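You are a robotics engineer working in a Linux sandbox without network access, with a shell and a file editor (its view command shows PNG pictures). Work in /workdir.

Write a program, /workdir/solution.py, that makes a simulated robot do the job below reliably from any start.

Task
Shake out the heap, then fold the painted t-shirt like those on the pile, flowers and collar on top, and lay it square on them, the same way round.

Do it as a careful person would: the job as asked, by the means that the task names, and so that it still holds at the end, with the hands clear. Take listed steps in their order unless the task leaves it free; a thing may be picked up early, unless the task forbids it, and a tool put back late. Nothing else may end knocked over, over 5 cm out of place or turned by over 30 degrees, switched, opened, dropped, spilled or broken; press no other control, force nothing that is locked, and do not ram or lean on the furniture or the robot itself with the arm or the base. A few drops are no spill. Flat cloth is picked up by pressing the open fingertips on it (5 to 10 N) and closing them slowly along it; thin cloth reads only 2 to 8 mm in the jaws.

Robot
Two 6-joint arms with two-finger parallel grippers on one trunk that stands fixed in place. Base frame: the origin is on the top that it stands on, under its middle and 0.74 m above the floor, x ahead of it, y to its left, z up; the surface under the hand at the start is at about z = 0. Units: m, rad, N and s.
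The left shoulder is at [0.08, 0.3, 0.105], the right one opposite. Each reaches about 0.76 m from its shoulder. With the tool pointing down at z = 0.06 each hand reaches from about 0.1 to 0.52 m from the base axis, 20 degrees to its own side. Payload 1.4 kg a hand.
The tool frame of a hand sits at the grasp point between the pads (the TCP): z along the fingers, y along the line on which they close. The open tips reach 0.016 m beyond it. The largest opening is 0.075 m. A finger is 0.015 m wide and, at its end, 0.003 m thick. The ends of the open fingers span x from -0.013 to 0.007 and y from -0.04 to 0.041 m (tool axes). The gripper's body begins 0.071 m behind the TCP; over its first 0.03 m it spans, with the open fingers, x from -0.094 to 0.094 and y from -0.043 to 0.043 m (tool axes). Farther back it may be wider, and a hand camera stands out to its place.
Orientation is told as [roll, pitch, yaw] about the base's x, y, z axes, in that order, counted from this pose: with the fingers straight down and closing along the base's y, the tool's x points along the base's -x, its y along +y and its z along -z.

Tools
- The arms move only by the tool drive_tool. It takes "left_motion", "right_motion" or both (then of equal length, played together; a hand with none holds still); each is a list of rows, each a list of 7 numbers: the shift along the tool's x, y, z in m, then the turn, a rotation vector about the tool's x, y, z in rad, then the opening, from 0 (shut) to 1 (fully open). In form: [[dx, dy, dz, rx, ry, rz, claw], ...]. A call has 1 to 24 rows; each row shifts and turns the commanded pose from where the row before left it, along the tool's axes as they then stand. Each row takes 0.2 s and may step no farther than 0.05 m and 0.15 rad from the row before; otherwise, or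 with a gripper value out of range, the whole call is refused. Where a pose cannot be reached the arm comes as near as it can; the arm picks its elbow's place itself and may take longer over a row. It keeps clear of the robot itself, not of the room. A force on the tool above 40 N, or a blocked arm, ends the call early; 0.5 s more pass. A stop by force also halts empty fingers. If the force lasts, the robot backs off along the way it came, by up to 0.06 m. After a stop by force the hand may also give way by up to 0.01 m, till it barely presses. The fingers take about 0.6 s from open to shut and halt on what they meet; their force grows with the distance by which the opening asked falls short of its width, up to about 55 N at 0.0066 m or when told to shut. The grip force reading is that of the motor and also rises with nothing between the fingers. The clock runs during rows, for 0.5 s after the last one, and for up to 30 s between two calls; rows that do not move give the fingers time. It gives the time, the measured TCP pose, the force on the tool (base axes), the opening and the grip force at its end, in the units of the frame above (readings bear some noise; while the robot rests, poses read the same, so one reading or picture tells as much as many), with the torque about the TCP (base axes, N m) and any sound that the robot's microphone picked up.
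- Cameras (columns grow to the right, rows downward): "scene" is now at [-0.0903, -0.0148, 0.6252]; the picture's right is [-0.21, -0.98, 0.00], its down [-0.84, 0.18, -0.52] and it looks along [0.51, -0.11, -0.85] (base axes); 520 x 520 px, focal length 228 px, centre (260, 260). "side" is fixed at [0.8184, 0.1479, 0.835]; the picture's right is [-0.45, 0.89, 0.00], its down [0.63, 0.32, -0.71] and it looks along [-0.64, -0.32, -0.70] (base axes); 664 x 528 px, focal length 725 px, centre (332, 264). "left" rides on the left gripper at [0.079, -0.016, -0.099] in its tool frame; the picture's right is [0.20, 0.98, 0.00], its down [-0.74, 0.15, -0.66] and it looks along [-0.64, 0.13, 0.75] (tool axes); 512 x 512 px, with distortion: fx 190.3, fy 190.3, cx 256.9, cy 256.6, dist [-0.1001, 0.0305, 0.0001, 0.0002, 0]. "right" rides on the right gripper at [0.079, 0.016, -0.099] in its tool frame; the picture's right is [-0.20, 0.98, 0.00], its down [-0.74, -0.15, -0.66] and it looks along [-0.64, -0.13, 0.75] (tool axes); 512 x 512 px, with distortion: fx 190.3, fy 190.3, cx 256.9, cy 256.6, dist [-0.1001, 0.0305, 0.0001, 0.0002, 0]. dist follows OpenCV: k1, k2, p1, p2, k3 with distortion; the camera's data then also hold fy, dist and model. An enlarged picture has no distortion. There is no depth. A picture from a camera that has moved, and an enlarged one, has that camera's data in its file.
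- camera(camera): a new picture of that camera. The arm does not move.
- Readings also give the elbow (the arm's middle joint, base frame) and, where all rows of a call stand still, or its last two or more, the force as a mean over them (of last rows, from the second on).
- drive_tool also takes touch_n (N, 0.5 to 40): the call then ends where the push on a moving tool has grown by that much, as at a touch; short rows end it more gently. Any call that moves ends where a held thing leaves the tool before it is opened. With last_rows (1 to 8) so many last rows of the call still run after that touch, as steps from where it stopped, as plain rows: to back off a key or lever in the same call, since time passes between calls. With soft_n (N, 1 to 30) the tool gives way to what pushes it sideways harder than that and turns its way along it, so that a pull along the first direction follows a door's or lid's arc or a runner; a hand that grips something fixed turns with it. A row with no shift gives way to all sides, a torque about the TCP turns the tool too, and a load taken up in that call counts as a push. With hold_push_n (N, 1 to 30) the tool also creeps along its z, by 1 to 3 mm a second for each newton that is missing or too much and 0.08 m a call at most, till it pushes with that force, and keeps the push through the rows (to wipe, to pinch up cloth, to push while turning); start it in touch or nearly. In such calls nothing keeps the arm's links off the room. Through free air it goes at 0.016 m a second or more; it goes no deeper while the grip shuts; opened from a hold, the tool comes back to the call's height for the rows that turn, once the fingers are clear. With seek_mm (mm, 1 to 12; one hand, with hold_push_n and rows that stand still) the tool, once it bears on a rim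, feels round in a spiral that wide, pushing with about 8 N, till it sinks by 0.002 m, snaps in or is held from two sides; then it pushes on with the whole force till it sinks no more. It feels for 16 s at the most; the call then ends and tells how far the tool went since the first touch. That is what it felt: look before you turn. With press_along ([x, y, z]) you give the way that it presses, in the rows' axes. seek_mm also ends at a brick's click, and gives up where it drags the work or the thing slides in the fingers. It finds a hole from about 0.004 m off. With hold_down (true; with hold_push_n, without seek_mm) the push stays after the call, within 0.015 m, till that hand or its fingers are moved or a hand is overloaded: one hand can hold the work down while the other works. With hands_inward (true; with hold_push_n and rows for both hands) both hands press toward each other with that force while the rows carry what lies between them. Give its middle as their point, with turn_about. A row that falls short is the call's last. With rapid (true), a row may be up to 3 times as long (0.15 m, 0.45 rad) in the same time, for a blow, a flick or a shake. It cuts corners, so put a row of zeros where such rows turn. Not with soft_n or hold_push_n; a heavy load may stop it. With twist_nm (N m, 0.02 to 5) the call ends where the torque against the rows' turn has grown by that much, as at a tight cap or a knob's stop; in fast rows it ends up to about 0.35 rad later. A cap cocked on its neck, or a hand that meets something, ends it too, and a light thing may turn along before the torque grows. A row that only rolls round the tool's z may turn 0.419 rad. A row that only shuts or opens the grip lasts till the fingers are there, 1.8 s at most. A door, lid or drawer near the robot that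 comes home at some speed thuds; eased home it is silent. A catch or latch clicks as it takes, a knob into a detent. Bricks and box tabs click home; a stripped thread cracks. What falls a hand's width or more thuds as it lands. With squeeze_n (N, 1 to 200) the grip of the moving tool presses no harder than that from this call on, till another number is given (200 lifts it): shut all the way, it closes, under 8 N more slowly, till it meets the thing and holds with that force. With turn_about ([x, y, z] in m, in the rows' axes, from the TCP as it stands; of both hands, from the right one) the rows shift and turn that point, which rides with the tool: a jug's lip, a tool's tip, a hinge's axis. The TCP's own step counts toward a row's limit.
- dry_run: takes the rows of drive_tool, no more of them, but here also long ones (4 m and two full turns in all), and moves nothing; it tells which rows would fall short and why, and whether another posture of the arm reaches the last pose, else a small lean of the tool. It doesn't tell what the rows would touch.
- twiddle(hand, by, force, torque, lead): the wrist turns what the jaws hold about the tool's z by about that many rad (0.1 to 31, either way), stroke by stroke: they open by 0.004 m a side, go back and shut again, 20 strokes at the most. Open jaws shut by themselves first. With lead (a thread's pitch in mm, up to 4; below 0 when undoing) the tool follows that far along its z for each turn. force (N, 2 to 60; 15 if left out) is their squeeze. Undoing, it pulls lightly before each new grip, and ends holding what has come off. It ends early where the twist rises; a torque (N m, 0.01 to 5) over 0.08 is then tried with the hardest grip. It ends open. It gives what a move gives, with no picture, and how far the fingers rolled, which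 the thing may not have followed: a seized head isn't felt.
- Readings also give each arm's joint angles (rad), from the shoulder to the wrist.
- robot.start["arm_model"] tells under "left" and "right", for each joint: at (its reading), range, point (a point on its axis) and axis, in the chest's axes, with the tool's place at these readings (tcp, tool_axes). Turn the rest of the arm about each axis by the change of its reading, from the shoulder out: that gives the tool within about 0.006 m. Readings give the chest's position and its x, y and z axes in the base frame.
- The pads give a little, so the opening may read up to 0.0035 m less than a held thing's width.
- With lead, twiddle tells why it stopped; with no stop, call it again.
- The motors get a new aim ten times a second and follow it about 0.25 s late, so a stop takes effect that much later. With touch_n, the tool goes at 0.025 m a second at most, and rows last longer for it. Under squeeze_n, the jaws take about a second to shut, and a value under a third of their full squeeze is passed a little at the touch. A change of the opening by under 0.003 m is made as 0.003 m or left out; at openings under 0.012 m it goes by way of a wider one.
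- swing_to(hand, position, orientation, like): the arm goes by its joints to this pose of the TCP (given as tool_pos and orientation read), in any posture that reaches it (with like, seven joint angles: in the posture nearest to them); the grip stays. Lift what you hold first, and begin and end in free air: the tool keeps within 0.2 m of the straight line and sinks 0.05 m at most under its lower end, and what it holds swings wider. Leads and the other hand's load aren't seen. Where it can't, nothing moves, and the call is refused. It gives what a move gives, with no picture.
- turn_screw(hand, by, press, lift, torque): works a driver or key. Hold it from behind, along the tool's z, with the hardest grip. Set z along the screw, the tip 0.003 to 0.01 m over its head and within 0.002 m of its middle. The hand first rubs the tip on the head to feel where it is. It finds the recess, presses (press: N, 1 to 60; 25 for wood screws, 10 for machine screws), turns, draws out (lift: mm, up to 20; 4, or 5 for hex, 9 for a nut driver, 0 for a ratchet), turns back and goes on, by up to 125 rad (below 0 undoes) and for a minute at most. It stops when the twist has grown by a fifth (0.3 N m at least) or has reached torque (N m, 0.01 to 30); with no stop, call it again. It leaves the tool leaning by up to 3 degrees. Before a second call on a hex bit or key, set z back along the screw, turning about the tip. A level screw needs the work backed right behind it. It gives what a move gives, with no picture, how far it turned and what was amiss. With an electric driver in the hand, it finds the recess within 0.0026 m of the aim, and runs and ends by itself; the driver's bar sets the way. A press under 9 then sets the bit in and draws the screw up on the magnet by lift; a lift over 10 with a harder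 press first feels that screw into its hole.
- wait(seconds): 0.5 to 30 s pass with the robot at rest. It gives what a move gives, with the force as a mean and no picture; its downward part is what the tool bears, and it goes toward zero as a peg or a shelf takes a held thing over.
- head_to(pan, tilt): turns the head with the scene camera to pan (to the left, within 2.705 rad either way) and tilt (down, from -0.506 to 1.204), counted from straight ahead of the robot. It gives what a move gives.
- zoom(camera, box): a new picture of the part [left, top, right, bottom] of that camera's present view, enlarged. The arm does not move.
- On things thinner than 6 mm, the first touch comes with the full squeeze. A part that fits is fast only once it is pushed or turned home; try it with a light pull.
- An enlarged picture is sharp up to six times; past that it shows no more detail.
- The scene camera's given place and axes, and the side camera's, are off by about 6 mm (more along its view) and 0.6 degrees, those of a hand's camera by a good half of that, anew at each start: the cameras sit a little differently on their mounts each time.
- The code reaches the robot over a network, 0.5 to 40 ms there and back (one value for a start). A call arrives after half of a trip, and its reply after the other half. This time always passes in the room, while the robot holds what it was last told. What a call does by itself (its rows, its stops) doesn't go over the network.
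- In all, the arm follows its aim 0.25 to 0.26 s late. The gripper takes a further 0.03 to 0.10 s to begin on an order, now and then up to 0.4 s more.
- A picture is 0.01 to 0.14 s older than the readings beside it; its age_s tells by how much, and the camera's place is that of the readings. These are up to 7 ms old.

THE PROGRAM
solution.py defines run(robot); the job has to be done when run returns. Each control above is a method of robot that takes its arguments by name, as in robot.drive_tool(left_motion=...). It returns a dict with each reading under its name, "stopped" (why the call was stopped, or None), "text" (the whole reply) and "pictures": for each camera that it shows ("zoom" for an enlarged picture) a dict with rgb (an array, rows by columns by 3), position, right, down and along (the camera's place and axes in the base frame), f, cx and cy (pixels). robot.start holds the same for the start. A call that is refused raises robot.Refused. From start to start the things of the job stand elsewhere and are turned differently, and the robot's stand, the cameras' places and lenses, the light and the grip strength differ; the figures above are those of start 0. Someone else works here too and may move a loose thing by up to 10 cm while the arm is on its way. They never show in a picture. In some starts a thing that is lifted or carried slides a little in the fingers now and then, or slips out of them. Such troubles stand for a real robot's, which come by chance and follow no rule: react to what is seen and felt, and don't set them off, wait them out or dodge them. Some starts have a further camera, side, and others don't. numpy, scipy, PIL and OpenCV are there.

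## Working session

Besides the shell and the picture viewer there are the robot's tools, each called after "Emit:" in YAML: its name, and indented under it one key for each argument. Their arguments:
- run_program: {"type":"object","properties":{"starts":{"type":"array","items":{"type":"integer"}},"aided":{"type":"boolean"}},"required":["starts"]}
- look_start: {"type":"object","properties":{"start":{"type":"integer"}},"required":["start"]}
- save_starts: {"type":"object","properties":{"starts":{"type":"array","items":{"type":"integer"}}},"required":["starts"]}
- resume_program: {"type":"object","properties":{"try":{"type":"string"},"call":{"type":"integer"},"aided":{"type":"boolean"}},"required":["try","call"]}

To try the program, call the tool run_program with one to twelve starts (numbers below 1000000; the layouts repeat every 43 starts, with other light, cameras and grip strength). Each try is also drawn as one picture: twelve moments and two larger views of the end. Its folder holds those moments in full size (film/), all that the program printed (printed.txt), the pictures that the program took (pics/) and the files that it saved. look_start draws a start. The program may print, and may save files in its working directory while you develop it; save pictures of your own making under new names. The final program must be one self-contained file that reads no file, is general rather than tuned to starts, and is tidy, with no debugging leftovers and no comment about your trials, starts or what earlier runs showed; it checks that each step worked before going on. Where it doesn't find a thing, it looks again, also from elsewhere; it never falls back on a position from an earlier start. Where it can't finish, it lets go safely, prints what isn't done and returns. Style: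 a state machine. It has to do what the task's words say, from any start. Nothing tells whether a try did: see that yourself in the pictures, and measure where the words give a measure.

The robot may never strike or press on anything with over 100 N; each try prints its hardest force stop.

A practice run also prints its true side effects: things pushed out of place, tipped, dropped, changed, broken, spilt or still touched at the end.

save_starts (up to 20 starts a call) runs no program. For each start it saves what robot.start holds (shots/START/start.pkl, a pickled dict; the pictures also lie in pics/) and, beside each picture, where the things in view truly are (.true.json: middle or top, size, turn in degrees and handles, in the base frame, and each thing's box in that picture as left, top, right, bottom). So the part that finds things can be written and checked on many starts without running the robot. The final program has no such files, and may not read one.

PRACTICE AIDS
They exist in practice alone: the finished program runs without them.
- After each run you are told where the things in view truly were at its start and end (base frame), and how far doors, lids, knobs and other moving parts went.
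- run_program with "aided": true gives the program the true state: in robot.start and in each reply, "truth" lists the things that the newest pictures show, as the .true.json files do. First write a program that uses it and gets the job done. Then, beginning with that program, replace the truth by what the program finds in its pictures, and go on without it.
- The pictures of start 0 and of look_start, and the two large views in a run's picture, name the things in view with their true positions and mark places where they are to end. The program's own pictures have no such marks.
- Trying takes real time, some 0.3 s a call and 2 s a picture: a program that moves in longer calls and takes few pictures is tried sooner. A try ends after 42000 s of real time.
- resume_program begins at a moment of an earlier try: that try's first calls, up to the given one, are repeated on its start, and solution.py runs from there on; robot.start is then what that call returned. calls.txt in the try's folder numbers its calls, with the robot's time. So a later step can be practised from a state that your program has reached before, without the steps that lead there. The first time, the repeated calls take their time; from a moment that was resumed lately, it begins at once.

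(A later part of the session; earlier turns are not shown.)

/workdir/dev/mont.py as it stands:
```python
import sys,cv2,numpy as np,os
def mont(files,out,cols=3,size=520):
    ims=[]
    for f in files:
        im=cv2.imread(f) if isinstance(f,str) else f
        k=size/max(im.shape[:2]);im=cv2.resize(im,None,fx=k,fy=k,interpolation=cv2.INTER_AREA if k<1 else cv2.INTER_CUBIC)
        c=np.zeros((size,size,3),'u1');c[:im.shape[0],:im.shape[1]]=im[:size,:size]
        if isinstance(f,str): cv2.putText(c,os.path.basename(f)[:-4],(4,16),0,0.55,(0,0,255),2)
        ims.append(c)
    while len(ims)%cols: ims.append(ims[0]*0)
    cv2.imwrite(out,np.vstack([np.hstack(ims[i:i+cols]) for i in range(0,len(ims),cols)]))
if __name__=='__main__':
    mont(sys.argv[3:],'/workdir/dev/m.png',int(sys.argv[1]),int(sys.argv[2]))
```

```bash
cd /workdir/dev; cat p4.py; cat hook.py e3.py e5.py r.py
```

```text
# ---------------------------------------------------------- handling cloth

Grip = namedtuple("Grip", "point axes start")


class Sight:
    """The shirt in one view: its cells, the tips of its outline, and whether it shows flowers."""

    def __init__(self, view, mask):
        self.view, self.grid, self.mask = view, view.grid, mask
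        self.middle = self.grid.xy[mask].mean(0)
        self.flowers = self.grid.xy[mask & view.yellow]
        self.rim = self.grid.outline(mask)
        disc = np.mgrid[-1:1.01:0.2, -1:1.01:0.2].reshape(2, -1).T
        disc = disc[norm(disc) < 1.01] * 0.04
        covered = self.grid.sample(mask, self.rim[:, None] + disc)
        share = ndimage.uniform_filter1d(covered.mean(1), 5, mode="wrap")
        peaks = np.flatnonzero((share == ndimage.minimum_filter1d(share, 25, mode="wrap")) & (share < 0.43))
        self.corners = []
        for i in peaks[np.argsort(share[peaks])]:
            if all(norm(self.rim[i] - corner[0]) > 0.015 for corner in self.corners):
                self.corners.append((self.rim[i], unit(covered[i] @ disc), share[i]))


class Box:
    """The rectangle round a folded shirt: its frame, whose y points to the collar, its half sizes, and how well the shirt fills it."""

    def __init__(self, rim, collar):
        degrees = cv2.minAreaRect(rim.astype(np.float32))[2]
        angle = max(np.radians(degrees + np.arange(4) * 90), key=lambda angle: across(heading(angle)) @ collar)
        own = spun(rim, -angle)
        low, high = np.percentile(own, [4, 96], axis=0)
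        self.frame, self.collar = Site(spun((low + high) / 2, angle), angle), across(heading(angle))
        self.width, self.length = (high - low) / 2
        self.fill = cv2.contourArea(own.astype(np.float32)) / np.prod(high - low)

    def fits(self, shortest, longest):
        return 0.165 < 2 * self.width < 0.215 and shortest < 2 * self.length < longest and self.fill > 0.85


class Site:
    """A place and direction on the table at which a move, told in its own frame, is made."""

    def __init__(self, origin, angle):
        self.origin, self.angle = origin, np.asarray(angle)

    def __call__(self, points):
        points = np.asarray(points, float)
        if self.angle.ndim:
            points = points[..., None, :]
        return at(self.origin + spun(points[..., :2], self.angle), points[..., 2])

    def ways(self, ways):
        return {hand: self(way) for hand, way in ways.items()}


class Haul:
    """Ways for both hands to draw the folded shirt by its fold over the table and up onto the pile.

    A pose is the shirt's middle and its angle; side tells which side of it the left hand holds.
    """
    CORNERS = np.array([(x, y, 0) for x in (-0.09, 0.09) for y in (-0.115, 0.0, 0.105)])
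    CLIMB = np.array([(0.28, 0.03), (0.26, 0.08), (0.21, 0.12), (0.13, 0.12), (0.032, 0.12), (0.011, 0.093), (0.0, 0.065)])
    STOPS = np.mgrid[0.15:0.66:0.035, -0.5:0.4:0.035, -np.pi:3.1:np.pi / 12].reshape(3, -1).T
    REGRIP = 4.0

    def __init__(self, bench):
        self.bench, pile = bench, bench.pile
        ahead = self.CLIMB[:, :1]
        slants = np.linspace(-0.8, 0.8, 17)
        middles = Site(pile.middle, pile.angle)(np.stack(np.broadcast_arrays(slants * (ahead - 0.05).clip(0), ahead, 0), -1))
        climbs = at(middles[..., :2], pile.angle)
        costs = np.minimum(*[self.strain(climbs[0], side) for side in (1, -1)]) + self.cramped(climbs[0]) + 3 * slants ** 2
        self.climb = climbs[:, costs.argmin()]

    @staticmethod
    def unwound(poses, side):
        """The poses with the angles that they are reached at without crossing the arms."""
        return at(poses, side * np.pi / 2 + wrap(poses[..., 2] - side * np.pi / 2))

    @staticmethod
    def tips(hand, points):
        """Where fingertips must be to hold cloth at points: far out they point outward, and there their reach ends."""
        outward = points[..., :2] - BASE[hand]
        short = np.interp(norm(outward), [0.5, 0.72, 0.795, 0.995], [0.0, 0.018, 0.018, 0.218])
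        return points - at(outward * (short / norm(outward))[..., None], 0)

    def strain(self, poses, side, z=0.04):
        """How hard it is for the arms to hold the shirt in poses."""
        site = Site(poses[:, :2], poses[:, 2])
        points = {hand: site([0.07 * side * SIDE[hand], -0.1, z]) for hand in HANDS}
        line = self.unwound(poses, side)[:, 2] - side * np.pi / 2
        crossed = sum((SIDE[hand] * (bearing(point[:, :2] - BASE[hand]) - line) - 1.35).clip(0) for hand, point in points.items())
        return 8 * crossed ** 2 + sum(self.bench.reach.cost(hand, self.tips(hand, point)) for hand, point in points.items())

    def cramped(self, poses):
        return self.bench.unfit(Site(poses[:, :2], poses[:, 2])(self.CORNERS)).sum(0)

    def costs(self, starts, ends, side):
        """How bad it is to go straight between poses; the shirt follows best forward, less well sideways and not backward."""
        poses = np.linspace(*np.broadcast_arrays(self.unwound(starts, side), self.unwound(ends, side)), 6)
        steps = np.diff(poses, axis=0)
        aside, back = np.moveaxis(spun(steps[..., :2], -poses[1:, :, 2] + steps[..., 2] / 2), -1, 0)
        sliding = 2 * np.abs(aside - 0.06 * steps[..., 2]) + 0.5 * np.abs(back) + 30 * back.clip(0) + 0.6 * np.abs(steps[..., 2])
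        later = poses[1:].reshape(-1, 3)
        return sliding.sum(0) + 0.5 * (self.strain(later, side) + self.cramped(later)).reshape(5, -1).max(0)

    def onward(self, poses, side):
        """How bad it is to go straight from poses to the pile and up on it."""
        return self.costs(poses, self.climb[0], side) + 0.5 * self.strain(self.climb[3:], side, 0.12).max()

    def trouble(self, poses):
        return np.minimum(self.onward(poses, 1), self.onward(poses, -1)).clip(None, 2 * self.REGRIP)

    def routes(self, pose):
        """Routes from a pose, the best first: the side, the poses, their heights and whether they end on the pile."""
        firsts = {side: self.costs(pose, self.STOPS, side) for side in (1, -1)}
        seconds = {side: self.onward(self.STOPS, side) for side in (1, -1)}
        regrip = {side: self.REGRIP + self.strain(self.STOPS, side, 0.0) for side in (1, -1)}
        options = [(side, side == then, firsts[side] + seconds[then] + (side != then) * regrip[then]) for side in (1, -1) for then in (1, -1)]
        for _ in range(5):
            side, onto, costs = min(options, key=lambda option: option[2].min())
            stop = self.STOPS[costs.argmin()]
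            print('  route', side, onto, stop, round(costs.min(), 1))
            costs += 2 * (norm((self.STOPS - stop) * [1, 1, 0.15]) < 0.08) + 0.7
            marks = self.unwound(np.array([pose, stop, self.climb[0]][:2 + onto]), side)
            poses = np.vstack([np.linspace(here, there, 2 + int(norm((there - here) * [1, 1, 0.2]) / 0.11))[1:] for here, there in zip(marks, marks[1:])])
            climb = self.unwound(self.climb, side)[1:][:99 * onto]
            yield side, np.vstack([marks[0], poses, climb]), np.r_[np.full(1 + len(poses), 0.025), self.CLIMB[1:1 + len(climb), 1]], onto


class Bench:
    """The robot at its table: what it sees, and the moves that it makes with cloth."""

    def __init__(self, robot):
        self.eye = Eye(robot)
        self.room, self.grid = self.eye.room, self.eye.GRID
        self.arms = Arms(robot, self.eye)
        self.reach = Reach(self.room)
        self.pile = None
        self.holding = set()

    def look(self):
        view = self.eye.view()
        self.pile.follow(view)
        table = self.room.inside(self.grid.xy) > -0.15
        parts = blobs(morph(view.cloth & table & ~self.pile.mask(self.grid), cv2.MORPH_OPEN, 2), 1500)
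        if not parts:
            raise Setback("the shirt is not to be seen")
        return Sight(view, parts[0])

    def grips(self, *choices, slack=1.1, sweep=0.0, dip=0.0):
        """Poses to pinch in and their cost, the best first; a choice gives each hand a point and a way of closing."""
        found = []
        for spots in choices:
            options = {hand: (self.arms.aim(hand)[0][None, None], self.arms.aim(hand)[1][None], np.zeros(1), np.ones(1)) for hand in HANDS}
            for hand, (point, closing) in spots.items():
                starts, axes, costs = self.arms.pinch_options(hand, point, closing, slack, sweep, dip=dip)
                costs += 100 * (self.room.inside(point) < 0.02) + 100 * (self.pile.distance(point) < 0.025)
                options[hand] = np.stack(np.broadcast_arrays(point, starts + 0.04 * UP)), axes, costs, axes[:, :2, 1] @ closing > 0, starts
            left, right = options["left"], options["right"]
            gaps = apart((left[0][:, :, None], left[1][:, None]), (right[0][:, None], right[1])).min(0)
            costs = left[2][:, None] + right[2] + 1200 * (0.026 - gaps).clip(0) + 12 * (0.05 - gaps).clip(0)
            flips = 2 * left[3][:, None] + right[3]
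            for flip in np.unique(flips):
                best = np.unravel_index(np.where(flips == flip, costs, np.inf).argmin(), costs.shape)
                found.append(({hand: Grip(spots[hand][0], options[hand][1][i], options[hand][4][i]) for hand, i in zip(HANDS, best) if hand in spots}, costs[best]))
        return sorted(found, key=lambda each: each[1])

    @staticmethod
    def either_way(*spots):
        return [dict(zip(HANDS, order)) for order in (spots, spots[::-1])]

    def best_course(self, choices, course):
        """Of the ways to pinch, the one that best allows the course to follow; gives it, and the legs of that course."""
        plans = []
        for grips, cost in choices:
            if cost < min(choices[0][1] + 5, 14):
                legs, more = self.arms.attitudes(*course(grips))
                lifted = leg(**{hand: (grip.point + 0.025 * UP, grip.axes, None) for hand, grip in grips.items()})
                fault = self.arms.plan([lifted, *legs], 1)[2]
                plans += [(cost + 0.25 * more + 300 * fault, grips, legs)] * int(fault < 0.014)
                print('  course', round(cost, 1), round(more, 1), round(fault, 3), [attitude(h, *grips[h][:2]).round(1).tolist() for h in HANDS])
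        if not plans:
            raise Setback("the hands have no room for the next move")
        return min(plans, key=lambda plan: plan[0])[1:]

    def rough_costs(self, spots, slack):
        """Roughly what it costs to pinch with both hands, for many pairs of points and ways of closing."""
        (_, left, costs), (_, right, more) = (self.arms.pinch_options(hand, *spots[hand], slack, 0.0, True) for hand in HANDS)
        gaps = apart((spots["left"][0][:, None, None], left[:, :, None]), (spots["right"][0][:, None, None], right[:, None]))
        return (costs[:, :, None] + more[:, None] + 600 * (0.03 - gaps).clip(0)).min((1, 2))

    def pinch(self, grips, opening=0.04, force=7.0):
        """Press the open fingertips on the cloth, close them slowly along it and lift a little.

        A grip that starts beyond its point keeps the inner finger put, while the other sweeps in all layers of the edge.
        """
        arms = self.arms
        starts, ends = {hand: grip.start for hand, grip in grips.items()}, {hand: grip.point for hand, grip in grips.items()}

        def above(points, height):
            return {hand: (point + lag[hand] + height * UP, grips[hand].axes, None) for hand, point in points.items()}

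        def pressed(points, share, jaw=None):
            return {hand: (*arms.pressing(hand, point + lag[hand], grips[hand].axes, share * force), jaw) for hand, point in points.items()}

        arms.travel(**{hand: (point + 0.055 * UP, grips[hand].axes, opening) for hand, point in starts.items()})
        lag = {hand: at(point - arms.pose(hand)[0], 0) for hand, point in starts.items()}
        self.holding |= set(grips)
        arms.press(leg(0.02, **above(starts, 0.006)), leg(rows=3, **pressed(starts, 0.9)))
        try:
            arms.press(leg(rows=7, **pressed(ends, 1.15, 0.0)), leg(rows=2, **pressed(ends, 1.0)))
        except Setback:
            arms.press(leg(rows=3, **pressed(ends, 1.0, 0.0)))
        arms.press(leg(0.02, **above(ends, 0.025)))
        self.check_hold()

    def check_hold(self):
        if any(self.arms.width(hand) < 0.001 for hand in self.holding):
            raise Setback("a hand holds no cloth")

    def release(self, *hands, rise=0.06, stroke=np.zeros(2)):
        """Let go, smooth the pinched edges with a stroke, and draw the fingers back and up."""
        arms = self.arms

        def each(share, back, jaw=None):
            aims = {hand: arms.aim(hand) for hand in hands}
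            return {hand: (point + at(share * stroke, 0.003) + back * unit(0.6 * UP - axes[:, 2]), None, jaw) for hand, (point, axes) in aims.items()}

        arms.move_best([leg(rows=3, **each(0.4 * reach, 0, 0.03)), leg(0.02, **each(reach, 0)), leg(0.03, **each(reach, share * rise))]
                       for reach, share in ((1, 1), (1, 0.5), (0.4, 1), (0, 1), (0, 0.5), (0, 0)))
        self.holding -= set(hands)

    def unfit(self, xy):
        """How bad a place on the table is for cloth to lie."""
        xy = xy[..., :2]
        feet = np.minimum(np.minimum(norm(xy - BASE["left"]), norm(xy - BASE["right"])), norm(xy)) - 0.06
        walls = self.room.from_walls(xy)
        room = np.array([self.pile.distance(xy) - 0.01, feet, self.room.inside(xy), walls - 0.03, xy[..., 0] - 0.04])
        return (30 * (-room).clip(0) + 2 * (0.04 - room).clip(0, 0.04)).sum(0)

    def sites(self, ways, cloth, angles, later, trouble):
        """Sites at which the hands can follow their ways, the cloth finds room and later points are in reach."""
        x, y, angle = (a.ravel() for a in np.meshgrid(np.arange(0.12, 0.56, 0.015), np.arange(-0.33, 0.34, 0.015), angles))
        origin, costs = np.c_[x, y], 0.5 * np.hypot(x - 0.3, y)

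        def reaching(site, points):
            return sum(np.min([self.reach.cost(hand, site(each)) for hand in HANDS if key != OTHER[hand]], 0).max(0)
                       for key, each in points.items())

        def crowded(site):
            points = {hand: site(ways[hand]) if hand in ways else self.arms.aim(hand)[0] for hand in HANDS}
            return 50 * crowding(*[(point, self.holding_axes(hand, point)) for hand, point in points.items()]).max(0)

        for term, keep in ((lambda site: reaching(site, {hand: way[[0, -1]] for hand, way in ways.items()}), 12000),
                           (lambda site: reaching(site, ways) + reaching(site, later) + self.unfit(site(cloth)).sum(0), 1200),
                           (trouble, 400), (crowded, 400)):
            costs = costs + term(Site(origin, angle))
            best = np.argsort(costs)[:keep]
            origin, angle, costs = origin[best], angle[best], costs[best]
        penalties = np.zeros(len(costs))
        for _ in range(10):
            best = (costs + penalties).argmin()
            yield Site(origin[best], angle[best]), costs[best]
            penalties += 0.5 * (norm(origin - origin[best]) + 0.2 * np.abs(angle - angle[best]) < 0.035)

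    def site(self, ways, cloth, angles, later, trouble=lambda site: 0):
        """The best of the sites whose ways the arms can really take, and its cost."""
        tried = []
        for site, cost in self.sites(ways, np.array(cloth), np.radians(angles), later, trouble):
            extra = 200 * self.arms.plan(self.along(site.ways(ways)), 1)[2]
            tried.append((site, cost + extra))
            if extra < 0.3:
                break
        return min(tried, key=lambda each: each[1])

    @staticmethod
    def holding_axes(hand, point):
        """Axes for hanging cloth, the fingers pointing the more outward the higher and farther they are."""
        tilt = np.minimum(2.4 * point[..., 2] + 3 * (norm(point[..., :2] - BASE[hand]) - 0.48).clip(0), 1.3)
        return tool_axes(hand, point, tilt[..., None] * [1, 0, 0])

    def along(self, ways, step=0.06):
        """Legs that take held cloth through each hand's points."""
        return [leg(step, **{hand: (point, self.holding_axes(hand, point), None) for hand, point in zip(ways, points)})
                for points in zip(*ways.values())]

    def hoist(self, ways):
        """Lift held cloth to the first points of the ways, straight or else by going up them backward."""
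        heres = {hand: self.arms.aim(hand)[0] for hand in ways}
        last = len(next(iter(ways.values()))) - 1
        routes = []
        for join in dict.fromkeys((last // 2, 1, 0, last)):
            for rise in (0.12, 0.04):
                first = {hand: (at(here + 0.15 * (ways[hand][join] - here), here[2] + rise), None, None) for hand, here in heres.items()}
                routes.append([leg(0.07, **first), *self.along({hand: way[join::-1] for hand, way in ways.items()}, 0.07)])
        self.arms.move_best(routes)
        self.check_hold()

    def shake(self, ways, times=2):
        """Jerk the hanging cloth to and fro at the first points of the ways."""
        rest = leg(**{hand: (None, None, None) for hand in ways})
        jerks = [{hand: [way[0] + size * unit((way[1] - way[0]) * [1, 1, drop]), way[0]] for hand, way in ways.items()}
                 for size, drop in ((0.1, 0.2), (0.07, 0.5), (0.05, 1.0))]
        self.arms.move_best([*self.along(jerk, 0.14), rest] * times for jerk in jerks)
        self.check_hold()

    def draw(self, ways, step=0.06):
        """Lay hanging cloth down by drawing it along the table."""
        self.arms.move(*self.along({hand: way[1:] for hand, way in ways.items()}, step))
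        self.check_hold()

    def stretch(self):
        """Draw the hands apart, low over the table, till the cloth between them is taut; gives its length."""
        def ways(span):
            return {hand: np.array([[0.0, SIDE[hand] * span / 2, z] for z in (0.15, 0.12)]) for hand in HANDS}

        def measured():
            return norm(self.arms.pose("left")[0] - self.arms.pose("right")[0])

        site, _ = self.site(ways(0.5), [(x, y, 0) for x in (-0.08, 0.08) for y in (-0.2, 0, 0.2)], np.arange(-60, 61, 10), {})
        span = float(np.clip(measured() + 0.04, 0.3, 0.5))
        self.hoist(site.ways(ways(span)))
        while span - measured() < 0.018 and span < 0.5:
            span = min(span + 0.06, 0.5)
            self.draw({hand: way[::-1] for hand, way in site.ways(ways(span)).items()})
        return span - 2 * max(span - measured() - 0.012, 0)

    def fold(self, choices, target, arch, opening=0.04):
        """Pinch the cloth, carry the pinched points over in an arch to their targets, and let go."""
        angles = np.radians([0, 40, 70, 100, 130, 155, 180])[:, None]
        shares = (1 - np.cos(angles)) / 2
        onward = unit(sum(target(grip.point) - grip.point for grip in choices[0][0].values())[:2])
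        leaning = Rotation.from_rotvec(0.8 * shares * at(across(onward), 0)).as_matrix()

        def course(grips):
            shifts = {hand: target(grip.point) - grip.point for hand, grip in grips.items()}
            return ({hand: grips[hand].point + shares * shift + (0.02 + arch * np.sin(angles) * norm(shift) / 2) * UP for hand, shift in shifts.items()},
                    {hand: leaning @ grip.axes for hand, grip in grips.items()})

        grips, legs = self.best_course(choices, course)
        self.pinch(grips, opening)
        self.arms.move(*legs[:-1])
        self.arms.move_true(legs[-1:])
        self.check_hold()
        self.release(*HANDS, stroke=0.015 * onward)

    def put_down(self):
        """Lower whatever the hands hold toward the middle of the table and let it go."""
        arms = self.arms
        heres = {hand: arms.aim(hand)[0] for hand in self.holding}
        try:
            if any(here[2] > 0.12 and arms.width(hand) > 0.001 for hand, here in heres.items()):
                spots = {hand: np.array([0.28, 0.12 * SIDE[hand] * (len(heres) - 1), 0.1]) for hand in heres}
                arms.move_best([self.along({hand: [at(here + share * (spots[hand] - here), 0.1), spots[hand]]
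                                            for hand, here in heres.items()}) for share in (0.9, 0.5, 0.0)])
        finally:
            if heres:
                self.release(*heres, rise=0.04)


# ================================================================ development hooks
import builtins, os, re, time, pickle
np.set_printoptions(precision=3, suppress=True, linewidth=220)
_log = open('log.txt', 'w', buffering=1)
def print(*a, **k): builtins.print(*a, file=_log, **k)
START = int(re.findall(r'start(\d+)', os.getcwd())[-1])
class Spy:
    def __init__(s, robot):
        s._r = robot; s.start = robot.start; s.Refused = robot.Refused; s.n = 0; s.clock = 0; s.truth = robot.start.get('truth'); s.t0 = time.time()
    def __getattr__(s, name):
        def call(**k):
            t = time.time(); out = getattr(s._r, name)(**k); s.n += 1
            if out.get('truth'): s.truth = out['truth']
            if 'clock' in out:
                extra = [l for l in out['text'].split('\n') if not l.startswith(('left_', 'right_', 'chest', 'clock', 'head', 'stops so')) and 'joints allow' not in l]
                hs = [h for h in HANDS if h + '_motion' in k]
                print(f'  [{s.n} {name} wall {time.time()-t:.0f} dt {out["clock"]-s.clock:.1f} t {out["clock"]}]', *[f'{h[0].upper()} {out[h+"_tool_pos"]} F{out[h+"_wrist_force"]} w {out[h+"_grip_width"]}' for h in hs], *(['!!', extra] if extra else []))
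                s.clock = out['clock']
            return out
        return call
    def shirt(s):
        return next((t for t in s.truth or [] if t['name'].startswith('painted t')), None)
_count = [0]
def keep(name, im, obj=None):
    _count[0] += 1
    f = f'k{_count[0]:03d}_{name}'
    print('KEEP', f, obj['n'] if obj else '')
    cv2.imwrite(f + '.jpg', im[..., ::-1], [cv2.IMWRITE_JPEG_QUALITY, 92])
    if obj: pickle.dump(obj, open(f + '.pkl', 'wb'))
def _mark(im,g,lie):
    P=lambda c:np.round(g.cell(c)[...,::-1]).astype(np.int32)
    for p in P(lie.placed(lie.fit,lie.RIM)): cv2.circle(im,tuple(p.tolist()),1,(255,255,0),-1)
def _plain(o,skip): return {k:v for k,v in vars(o).items() if k not in skip}
class Dev(Job):
    def __init__(s,robot):
        s.robot=robot;super().__init__(robot);s.state='start'
    @classmethod
    def resumed(cls,robot,run,pkl):
        c=pickle.load(open(f'/workdir/runs/{run}/cal.pkl','rb'));d=pickle.load(open(f'/workdir/runs/{run}/{pkl}.pkl','rb'));pickle.dump(c,open('cal.pkl','wb'))
        def init(e,robot):
            e.robot=robot;e.error,e.table_blue,e.whole=c['err'],c['tb'],c['whole'];r=c['room'];e.room=Room(r['normals'],r['offsets'],r['walled'])
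        Eye.__init__=init
        if 'arms' in d: robot.start=dict(d['arms']['reply'])
        s=cls(robot);robot.n=d['n'];s.arms.error=c['aerr'];s.pile=Pile.__new__(Pile);vars(s.pile).update(d['pile']);s.pile.eye=s.eye;s.room.pile=s.pile
        if 'arms' in d: vars(s.arms).update(d['arms']);vars(s).update(d['job'])
        else:
            for h in HANDS: s.arms.rests[h]=s.arms.pose(h);s.arms.jaw[h]=0.04
        return s
    def look(s):
        g=super().look();t=s.robot.shirt()
        im=g.view.rgb.copy();P=lambda c:tuple(s.grid.cell(c)[::-1].astype(int).tolist())
        for c,d,_ in g.corners: cv2.circle(im,P(c),7,(255,0,255),1)
        cv2.drawContours(im,cv2.findContours(s.pile.mask(s.grid).astype('u1'),0,1)[0],-1,(0,255,0),1)
        txt=''
        if s.state=='judge' and s.grid.area(g.mask)>0.05:
            lie=Lie(s.grid,g.mask,g.corners);_mark(im,s.grid,lie);txt=f'{lie.misfit*1000:.1f}'
        if t:
            for i,c in enumerate(t['own_corners']+[t['neck']]): cv2.circle(im,P(c),3,[(255,0,0),(255,0,0),(0,255,0),(0,255,0),(255,255,255)][i],-1)
            print('TRUTH',t['own_corners'],t['neck'],t['lies_open'],t['top_z'])
        print('LOOK',s.state,txt,'area',round(s.grid.area(g.mask),3),'pile',s.pile.middle,round(np.degrees(s.pile.angle)))
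        im=im[70:440,110:530].copy();cv2.putText(im,f's{START} {txt}',(290,16),0,0.55,(200,0,0),2)
        s.save(im,g.view.picture)
        return g
    def save(s,im,pic):
        keep(s.state,im,dict(pic=pic,truth=s.robot.truth,pile=_plain(s.pile,['eye']),n=s.robot.n,
            arms=dict(_plain(s.arms,['robot','room','reach']),reply={k:v for k,v in s.arms.reply.items() if k!='pictures'}),job={k:v for k,v in vars(s).items() if k in('collar','open_side','folds','rehangs','holding')}))
    def survey(s):
        out=super().survey();eye,arms=s.eye,s.arms
        pickle.dump(dict(err=eye.error,aerr=arms.error,tb=eye.table_blue,room=_plain(eye.room,['pile']),whole=eye.whole,pile=_plain(s.pile,['eye'])),open('cal.pkl','wb'))
        return out
    def site(s,*a):
        t=time.process_time();o=super().site(*a);print('SITE',list(a[0]),o[0].origin,np.degrees(o[0].angle).round(),round(o[1],2),'cpu',round(time.process_time()-t,2));return o
    def snap(s,name='hang'):
        keep(name,s.robot.camera(camera='scene')['pictures']['scene']['rgb'][:400,60:460])
    def shake(s,ways,*a):
        super().shake(ways,*a)
        if len(ways)==2 and SNAP: s.snap()
    def stretch(s):
        o=super().stretch();print('SPAN',round(o,3));return o
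    def judge(s):
        o=super().judge()
        if s.folds>=2: b=s.box;print('BOX',b.frame.origin,np.degrees(b.frame.angle).round(),np.round([2*b.width,2*b.length,b.fill],3))
        return o
    def hanging(s):
        p=np.mean([s.arms.pose(h)[0] for h in s.holding],0)
        keep('carry',s.eye.close_up([p+[x,y,z] for x in(-.15,.15) for y in(-.15,.15) for z in(0.03,-0.3)])['rgb'])
    def inspect(s):
        s.arms.park();pic=s.eye.view(s.pile.middle,0.22).picture;t=s.robot.shirt()
        if t:
            P=sorted([x for x in s.robot.truth if x['name'].startswith('folded')],key=lambda x:-x['centre'][2])[0];A=turn(2,np.radians(P['yaw']))[:2,:2]
            o=lambda c:(1000*np.r_[(np.array(c[:2])-P['centre'][:2])@A,c[2]]).round().astype(int).tolist()
            print('FINAL',t);print('OWN corners',[o(c) for c in t['corners']],'neck',o(t['neck']),'hem,cuffs',[o(c) for c in t['own_corners']],'top',t['top_z'],'est',o([*s.pile.middle,0]))
        s.save(pic['rgb'],pic)
        return super().inspect()
    def pinch(s,grips,*a,**k):
        print('PINCH',{h:(p[:2],attitude(h,p,R).round(2)) for h,(p,R,_) in grips.items()});super().pinch(grips,*a,**k)
        if s.state in CAMS: s.cams()
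    def cams(s):
        keep('cams',np.hstack([s.robot.camera(camera=h)['pictures'][h]['rgb'][100:400,160:360] for h in HANDS]))
    def release(s,*h,**k):
        if s.state in CAMS: s.cams()
        super().release(*h,**k)
_plan,_best,_play=Arms.plan,Arms.choose,Arms.play
_faults=[]
def _logged(s,legs,*a):
    out=_plan(s,legs,*a);_faults.append((round(float(out[2]),3),{h:w[-1][0].round(2) for h,w in out[0].items()}))
    return out
def _moved(s,routes,**k):
    _faults.clear()
    try: return _best(s,routes,**k)
    finally:
        if _faults[-1][0]>0.004: print('  faults',[f for f,_ in _faults],_faults[0][1])
def _played(s,ways,*a):
    _play(s,ways,*a);print('  [lag',*[(1000*(s.aim(h)[0]-s.pose(h)[0])).round() for h in ways],'tip',*[s.pose(h)[0] for h in ways],0)
Arms.plan,Arms.choose,Arms.play=_logged,_moved,_played
SNAP=True;CAMS=()
def drive(job,state,steps,until=()):
    import traceback
    for _ in range(steps):
        if state is None or state.__name__ in until: break
        job.state=state.__name__;print('STATE',job.state,'call',job.robot.n,'t',job.robot.clock,'wall',round(time.time()-job.robot.t0))
        try: state=state()
        except Setback as e:
            print('SETBACK',e);job.failed.append(state);state=job.recover if job.failed.count(job.recover)<3 else None
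        except Exception:
            print(traceback.format_exc());break
        if time.time()-job.robot.t0>WALL and job.state=='judge': break
WALL=6000
RUN=int((re.findall(r'(\d+)_start',os.getcwd()) or [0])[-1])
def run(robot):
    job=Dev(Spy(robot))
    drive(job,job.survey,30)
CAMS=()
_hi=Haul.__init__
def _h(s,b):
    _hi(s,b);sl={53:0.7,54:0.0}.get(RUN)
    if sl is not None:
        a=s.CLIMB[:,0];s.climb=at(Site(b.pile.middle,b.pile.angle)(np.c_[sl*(a-0.05).clip(0),a,0*a]),b.pile.angle)
    print('CLIMB',s.climb[0])
Haul.__init__=_h
def run(robot):
    job=Dev.resumed(Spy(robot),'042_start21','k005_judge');job.collar=-job.collar
    drive(job,job.judge,3)
```

```bash
cd /workdir/dev; cat z.py lg.sh v.sh; ls ../runs/054_start2/*.jpg | tr '\n' ' '; python3 z.py 6 330 ../runs/054_start2/k*.jpg
```

```text
"""usage: z.py cols size files  (pkl -> close-up of the shirt, jpg as it is)"""
import sys,pickle,cv2,numpy as np
from mont import mont
ims=[]
for f in sys.argv[3:]:
    if not f.endswith('.pkl'): ims.append(f);continue
    d=pickle.load(open(f,'rb'));im=d['pic']['rgb'][...,::-1]
    b=cv2.morphologyEx((im[...,0].astype(int)-im[...,2]>45).astype('u1'),cv2.MORPH_OPEN,np.ones((3,3)))
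    n,l,st,c=cv2.connectedComponentsWithStats(b);x,y,w,h,_=st[1+st[1:,4].argmax()];r=max(w,h)//2+12;cx,cy=x+w//2,y+h//2
    im=im[max(cy-r,0):cy+r,max(cx-r,0):cx+r]
    im=np.ascontiguousarray(np.clip(im*1.35,0,255).astype('u1'));cv2.putText(im,f.split('/')[-2].replace('start','s')+' '+f.split('/')[-1][1:4],(3,12),0,r/500+0.1,(0,0,255),1)
    ims.append(im)
mont(ims,'m.png',int(sys.argv[1]),int(sys.argv[2]))
#!/bin/bash
# usage: lg.sh folder...
for f in "$@"; do echo "=== $f"; grep -v '^  \[.*[0-9]$\|KEEP' $f/log.txt | cut -c1-${W:-200}; done
#!/bin/bash
# usage: v.sh run  (log without calls, and all kept pictures)
cd /workdir/dev; W=${W:-260} ./lg.sh ../runs/$1* | grep -v '^TRUTH\|^LOOK\|^FINAL'
fs=(); for f in ../runs/$1*/k*.jpg; do p=${f%.jpg}.pkl; if [ -f $p ] && [[ $f != *inspect* ]]; then fs+=($p); else fs+=($f); fi; done
python3 z.py ${C:-3} ${S:-400} "${fs[@]:${F:-0}}"
../runs/054_start2/k001_judge.jpg ../runs/054_start2/k002_shake_out.jpg ../runs/054_start2/k003_hang.jpg ../runs/054_start2/k004_judge.jpg ../runs/054_start2/k005_hang.jpg ../runs/054_start2/k006_judge.jpg ../runs/054_start2/k007_judge.jpg ../runs/054_start2/k008_judge.jpg ../runs/054_start2/k009_judge.jpg ../runs/054_start2/k010_shake_out.jpg ../runs/054_start2/k011_hang.jpg ../runs/054_start2/k012_judge.jpg ../runs/054_start2/k013_hang.jpg ../runs/054_start2/k014_judge.jpg ../runs/054_start2/k015_hang.jpg ../runs/054_start2/k016_judge.jpg ../runs/054_start2/k017_hang.jpg 
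```

View /workdir/dev/m.png

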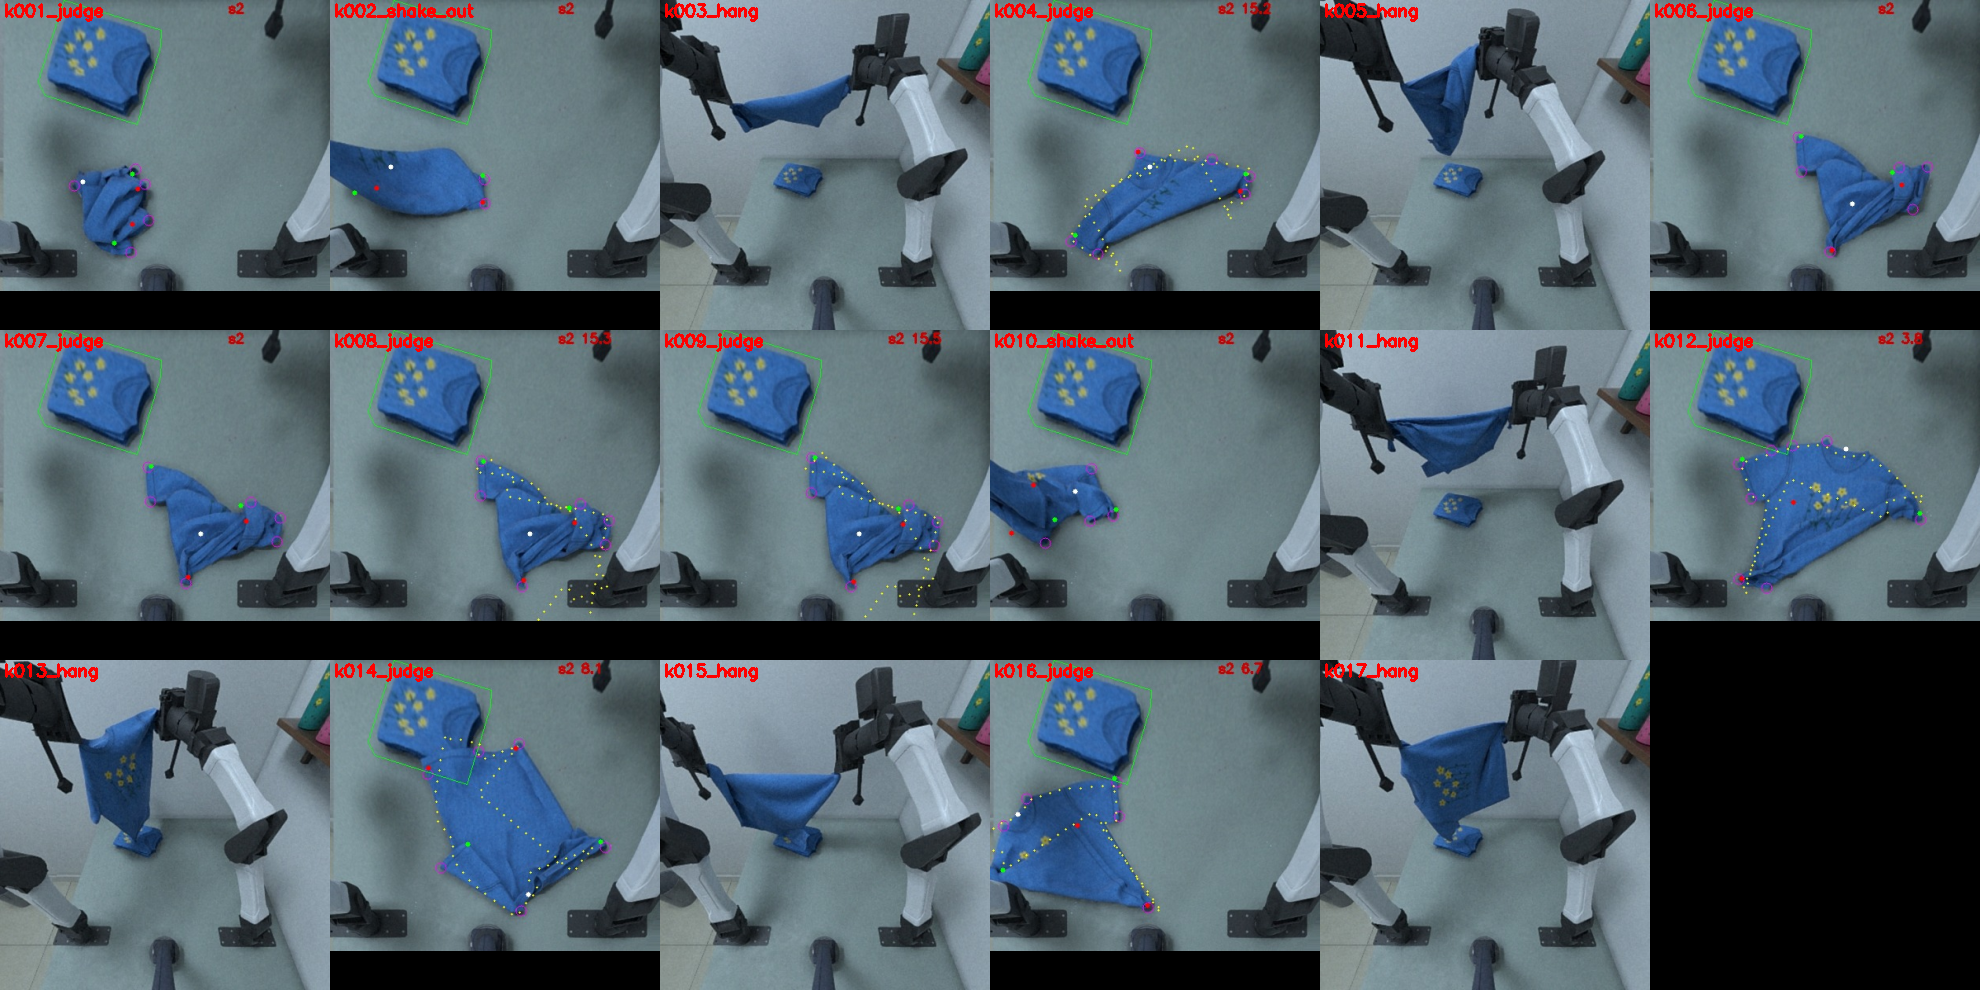

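```bash
cd /workdir/dev; python3 z.py 7 280 ../runs/054_start0/k*.jpg; cp m.png m1.png;  python3 z.py 7 280 ../runs/054_start3/k*.jpg; cp m.png m2.png; for s in 0 3; do W=150 ./lg.sh ../runs/054_start$s | grep -v '^TRUTH\|^SITE'; done
```

```text
=== ../runs/054_start0
  [1 head_to wall 1 dt 1.2 t 1.2]
STATE survey call 2 t 1.2 wall 6
STATE judge call 65 t 65.1 wall 68
LOOK judge  area 0.033 pile [ 0.59 -0.31] 146
STATE shake_out call 66 t 65.1 wall 69
PINCH {'left': (array([ 0.29 , -0.146]), array([0.28, 0.15, 0.48]))}
LOOK shake_out  area 0.038 pile [ 0.59 -0.31] 146
PINCH {'right': (array([0.274, 0.194]), array([ 0.36, -0.21, -0.51]))}
STATE lay_across call 78 t 89.8 wall 504
SPAN 0.379
STATE judge call 86 t 102.5 wall 715
LOOK judge 13.6 area 0.055 pile [ 0.59 -0.31] 146
STATE rehang call 88 t 104.9 wall 729
PINCH {'left': (array([ 0.349, -0.125]), array([0.28, 0.15, 0.49])), 'right': (array([ 0.329, -0.356]), array([ 0.  , -0.  ,  0.19]))}
SETBACK a hand holds no cloth
STATE recover call 92 t 112.8 wall 806
STATE judge call 93 t 114.5 wall 823
LOOK judge 13.4 area 0.056 pile [ 0.59 -0.31] 146
STATE rehang call 95 t 116.4 wall 827
PINCH {'left': (array([ 0.09 , -0.077]), array([-0.01,  0.1 , -1.49])), 'right': (array([ 0.358, -0.129]), array([0.21, 0.  , 0.02]))}
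STATE lay_across call 99 t 125.2 wall 950
SPAN 0.343
STATE judge call 106 t 137.8 wall 1349
LOOK judge  area 0.049 pile [ 0.59 -0.31] 146
STATE rehang call 108 t 140.2 wall 1376
PINCH {'left': (array([ 0.377, -0.164]), array([ 0.47, -0.24, -0.43])), 'right': (array([ 0.275, -0.35 ]), array([ 0.  , -0.  ,  0.16]))}
STATE lay_across call 112 t 148.4 wall 1506
SPAN 0.234
STATE judge call 118 t 159.6 wall 1774
LOOK judge 5.8 area 0.113 pile [ 0.59 -0.31] 146
STATE spread call 120 t 161.9 wall 1783
PINCH {'left': (array([0.411, 0.059]), array([ 0.  , -0.  , -1.04])), 'right': (array([ 0.098, -0.128]), array([-0.17, -0.12,  0.59]))}
STATE judge call 130 t 191.0 wall 2035
LOOK judge 3.8 area 0.131 pile [ 0.59 -0.31] 146
STATE spread call 132 t 192.8 wall 2049
PINCH {'left': (array([0.359, 0.107]), array([ 0.  , -0.  ,  0.97])), 'right': (array([ 0.427, -0.237]), array([0.15, 0.14, 0.74]))}
STATE judge call 143 t 221.6 wall 2335
LOOK judge 3.3 area 0.103 pile [ 0.59 -0.31] 146
STATE spread call 145 t 223.0 wall 2337
PINCH {'left': (array([0.326, 0.128]), array([ 0.  , -0.  ,  0.79])), 'right': (array([ 0.445, -0.217]), array([0.29, 0.13, 0.42]))}
STATE judge call 155 t 249.9 wall 2473
LOOK judge 6.9 area 0.113 pile [ 0.59 -0.31] 146
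STATE spread call 157 t 251.6 wall 2476
PINCH {'left': (array([0.304, 0.118]), array([ 0. , -0. ,  0.7])), 'right': (array([ 0.43 , -0.194]), array([0.1 , 0.03, 0.33]))}
STATE judge call 168 t 280.2 wall 2701
LOOK judge 6.2 area 0.087 pile [ 0.59 -0.31] 146
STATE spread call 170 t 281.6 wall 2705
STATE rehang call 170 t 281.6 wall 2705
PINCH {'left': (array([0.345, 0.068]), array([ 0.  , -0.  , -0.66])), 'right': (array([ 0.248, -0.276]), array([-0.13,  0.16, -0.87]))}
STATE lay_across call 174 t 289.1 wall 2791
SPAN 0.457
STATE judge call 182 t 299.9 wall 2910
LOOK judge 12.4 area 0.069 pile [ 0.59 -0.31] 146
STATE shake_out call 184 t 301.6 wall 2913
PINCH {'left': (array([ 0.378, -0.161]), array([ 0.52, -0.09, -0.16]))}
LOOK shake_out  area 0.056 pile [ 0.59 -0.31] 146
PINCH {'right': (array([ 0.265, -0.02 ]), array([ 0.  , -0.  , -0.42]))}
STATE lay_across call 196 t 334.9 wall 3089
SPAN 0.469
STATE judge call 203 t 345.4 wall 3157
LOOK judge 1.6 area 0.097 pile [ 0.59 -0.31] 146
STATE spread call 205 t 346.7 wall 3159
PINCH {'left': (array([0.41 , 0.002]), array([ 0.07, -0.08, -0.88])), 'right': (array([ 0.225, -0.302]), array([-0.19,  0.25, -0.9 ]))}
=== ../runs/054_start3
  [1 head_to wall 1 dt 1.1 t 1.1]
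STATE survey call 2 t 1.1 wall 6
STATE judge call 57 t 61.9 wall 64
LOOK judge  area 0.03 pile [0.559 0.184] 144
STATE shake_out call 58 t 61.9 wall 65
PINCH {'left': (array([0.253, 0.195]), array([ 0.  , -0.  , -0.93]))}
SETBACK a hand holds no cloth
STATE recover call 63 t 73.1 wall 190
STATE judge call 64 t 74.9 wall 206
LOOK judge  area 0.033 pile [0.559 0.184] 144
STATE shake_out call 66 t 77.2 wall 211
PINCH {'left': (array([ 0.329, -0.163]), array([0.41, 0.07, 0.15]))}
LOOK shake_out  area 0.052 pile [0.559 0.184] 144
PINCH {'right': (array([0.259, 0.174]), array([ 0.3 , -0.08, -0.26]))}
STATE lay_across call 78 t 103.4 wall 639
SPAN 0.316
STATE judge call 85 t 115.3 wall 804
LOOK judge 9.1 area 0.078 pile [0.559 0.184] 144
STATE rehang call 87 t 117.0 wall 806
PINCH {'left': (array([0.364, 0.112]), array([ 0.  , -0.  ,  1.61])), 'right': (array([ 0.207, -0.19 ]), array([-0.17,  0.12, -0.63]))}
STATE lay_across call 91 t 126.0 wall 899
  faults [0.025, 0.008, 0.025, 0.009] {'left': array([0.15, 0.11, 0.15]), 'right': array([ 0.45, -0.14,  0.15])}
SPAN 0.331
  faults [0.005] {'left': array([0.09, 0.13, 0.05]), 'right': array([ 0.18, -0.19,  0.05])}
STATE judge call 97 t 137.6 wall 1174
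LOOK judge 9.1 area 0.074 pile [0.559 0.184] 144
STATE rehang call 99 t 139.3 wall 1190
PINCH {'left': (array([0.117, 0.134]), array([ 0. , -0. , -0.3])), 'right': (array([ 0.189, -0.196]), array([-0.29,  0.12, -0.38]))}
STATE lay_across call 103 t 147.9 wall 1372
SPAN 0.263
STATE judge call 109 t 159.6 wall 1742
LOOK judge 8.7 area 0.072 pile [0.559 0.184] 144
STATE rehang call 111 t 162.7 wall 1780
PINCH {'left': (array([0.334, 0.027]), array([ 0.  , -0.  ,  1.01])), 'right': (array([ 0.263, -0.265]), array([-0.29,  0.12, -0.39]))}
STATE lay_across call 115 t 171.6 wall 1950
SPAN 0.416
STATE judge call 123 t 183.3 wall 2197
LOOK judge 15.4 area 0.055 pile [0.559 0.184] 144
STATE rehang call 125 t 185.0 wall 2200
PINCH {'left': (array([0.109, 0.115]), array([ 0.  , -0.  , -0.03])), 'right': (array([ 0.355, -0.086]), array([ 0.  , -0.  ,  0.03]))}
STATE lay_across call 129 t 198.2 wall 2362
SPAN 0.392
STATE judge call 136 t 209.7 wall 2465
LOOK judge 12.9 area 0.071 pile [0.559 0.184] 144
STATE shake_out call 138 t 211.7 wall 2470
PINCH {'left': (array([0.435, 0.259]), array([ 0.  , -0.  , -1.15]))}
LOOK shake_out  area 0.073 pile [0.559 0.184] 144
PINCH {'right': (array([ 0.308, -0.015]), array([ 0. , -0. , -0.9]))}
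STATE lay_across call 150 t 233.9 wall 2697
SPAN 0.467
STATE judge call 157 t 245.6 wall 2852
LOOK judge 2.5 area 0.098 pile [0.559 0.184] 144
STATE spread call 159 t 247.4 wall 2854
PINCH {'left': (array([0.455, 0.042]), array([ 0.  , -0.  ,  1.74])), 'right': (array([ 0.36 , -0.296]), array([-0.09,  0.19, -1.15]))}
  faults [0.005, 0.005, 0.005, 0.005, 0.02, 0.005] {'left': array([0.46, 0.3 , 0.45]), 'right': array([ 0.62, -0.04,  0.45])}
STATE judge call 169 t 275.6 wall 2999
LOOK judge 5.0 area 0.109 pile [0.559 0.184] 144
STATE spread call 171 t 277.4 wall 3004
PINCH {'left': (array([0.302, 0.2  ]), array([ 0.  , -0.  ,  0.98])), 'right': (array([ 0.4  , -0.148]), array([ 0.  , -0.  ,  0.72]))}
  faults [0.005, 0.005, 0.005, 0.005, 0.005, 0.005] {'left': array([0.46, 0.3 , 0.45]), 'right': array([ 0.62, -0.04,  0.45])}
STATE judge call 182 t 307.2 wall 3110
LOOK judge 3.5 area 0.097 pile [0.559 0.184] 144
STATE spread call 184 t 308.8 wall 3112
PINCH {'left': (array([0.289, 0.198]), array([ 0.  , -0.  ,  0.86])), 'right': (array([ 0.429, -0.12 ]), array([ 0.  , -0.  ,  0.41]))}
  faults [0.005, 0.005, 0.005, 0.005, 0.005, 0.005] {'left': array([0.46, 0.3 , 0.45]), 'right': array([ 0.62, -0.04,  0.45])}
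STATE judge call 194 t 336.6 wall 3216
LOOK judge 6.7 area 0.108 pile [0.559 0.184] 144
STATE spread call 196 t 338.3 wall 3218
PINCH {'left': (array([0.334, 0.165]), array([ 0.06, -0.08, -0.92])), 'right': (array([ 0.361, -0.149]), array([ 0. , -0. ,  0.9]))}
```

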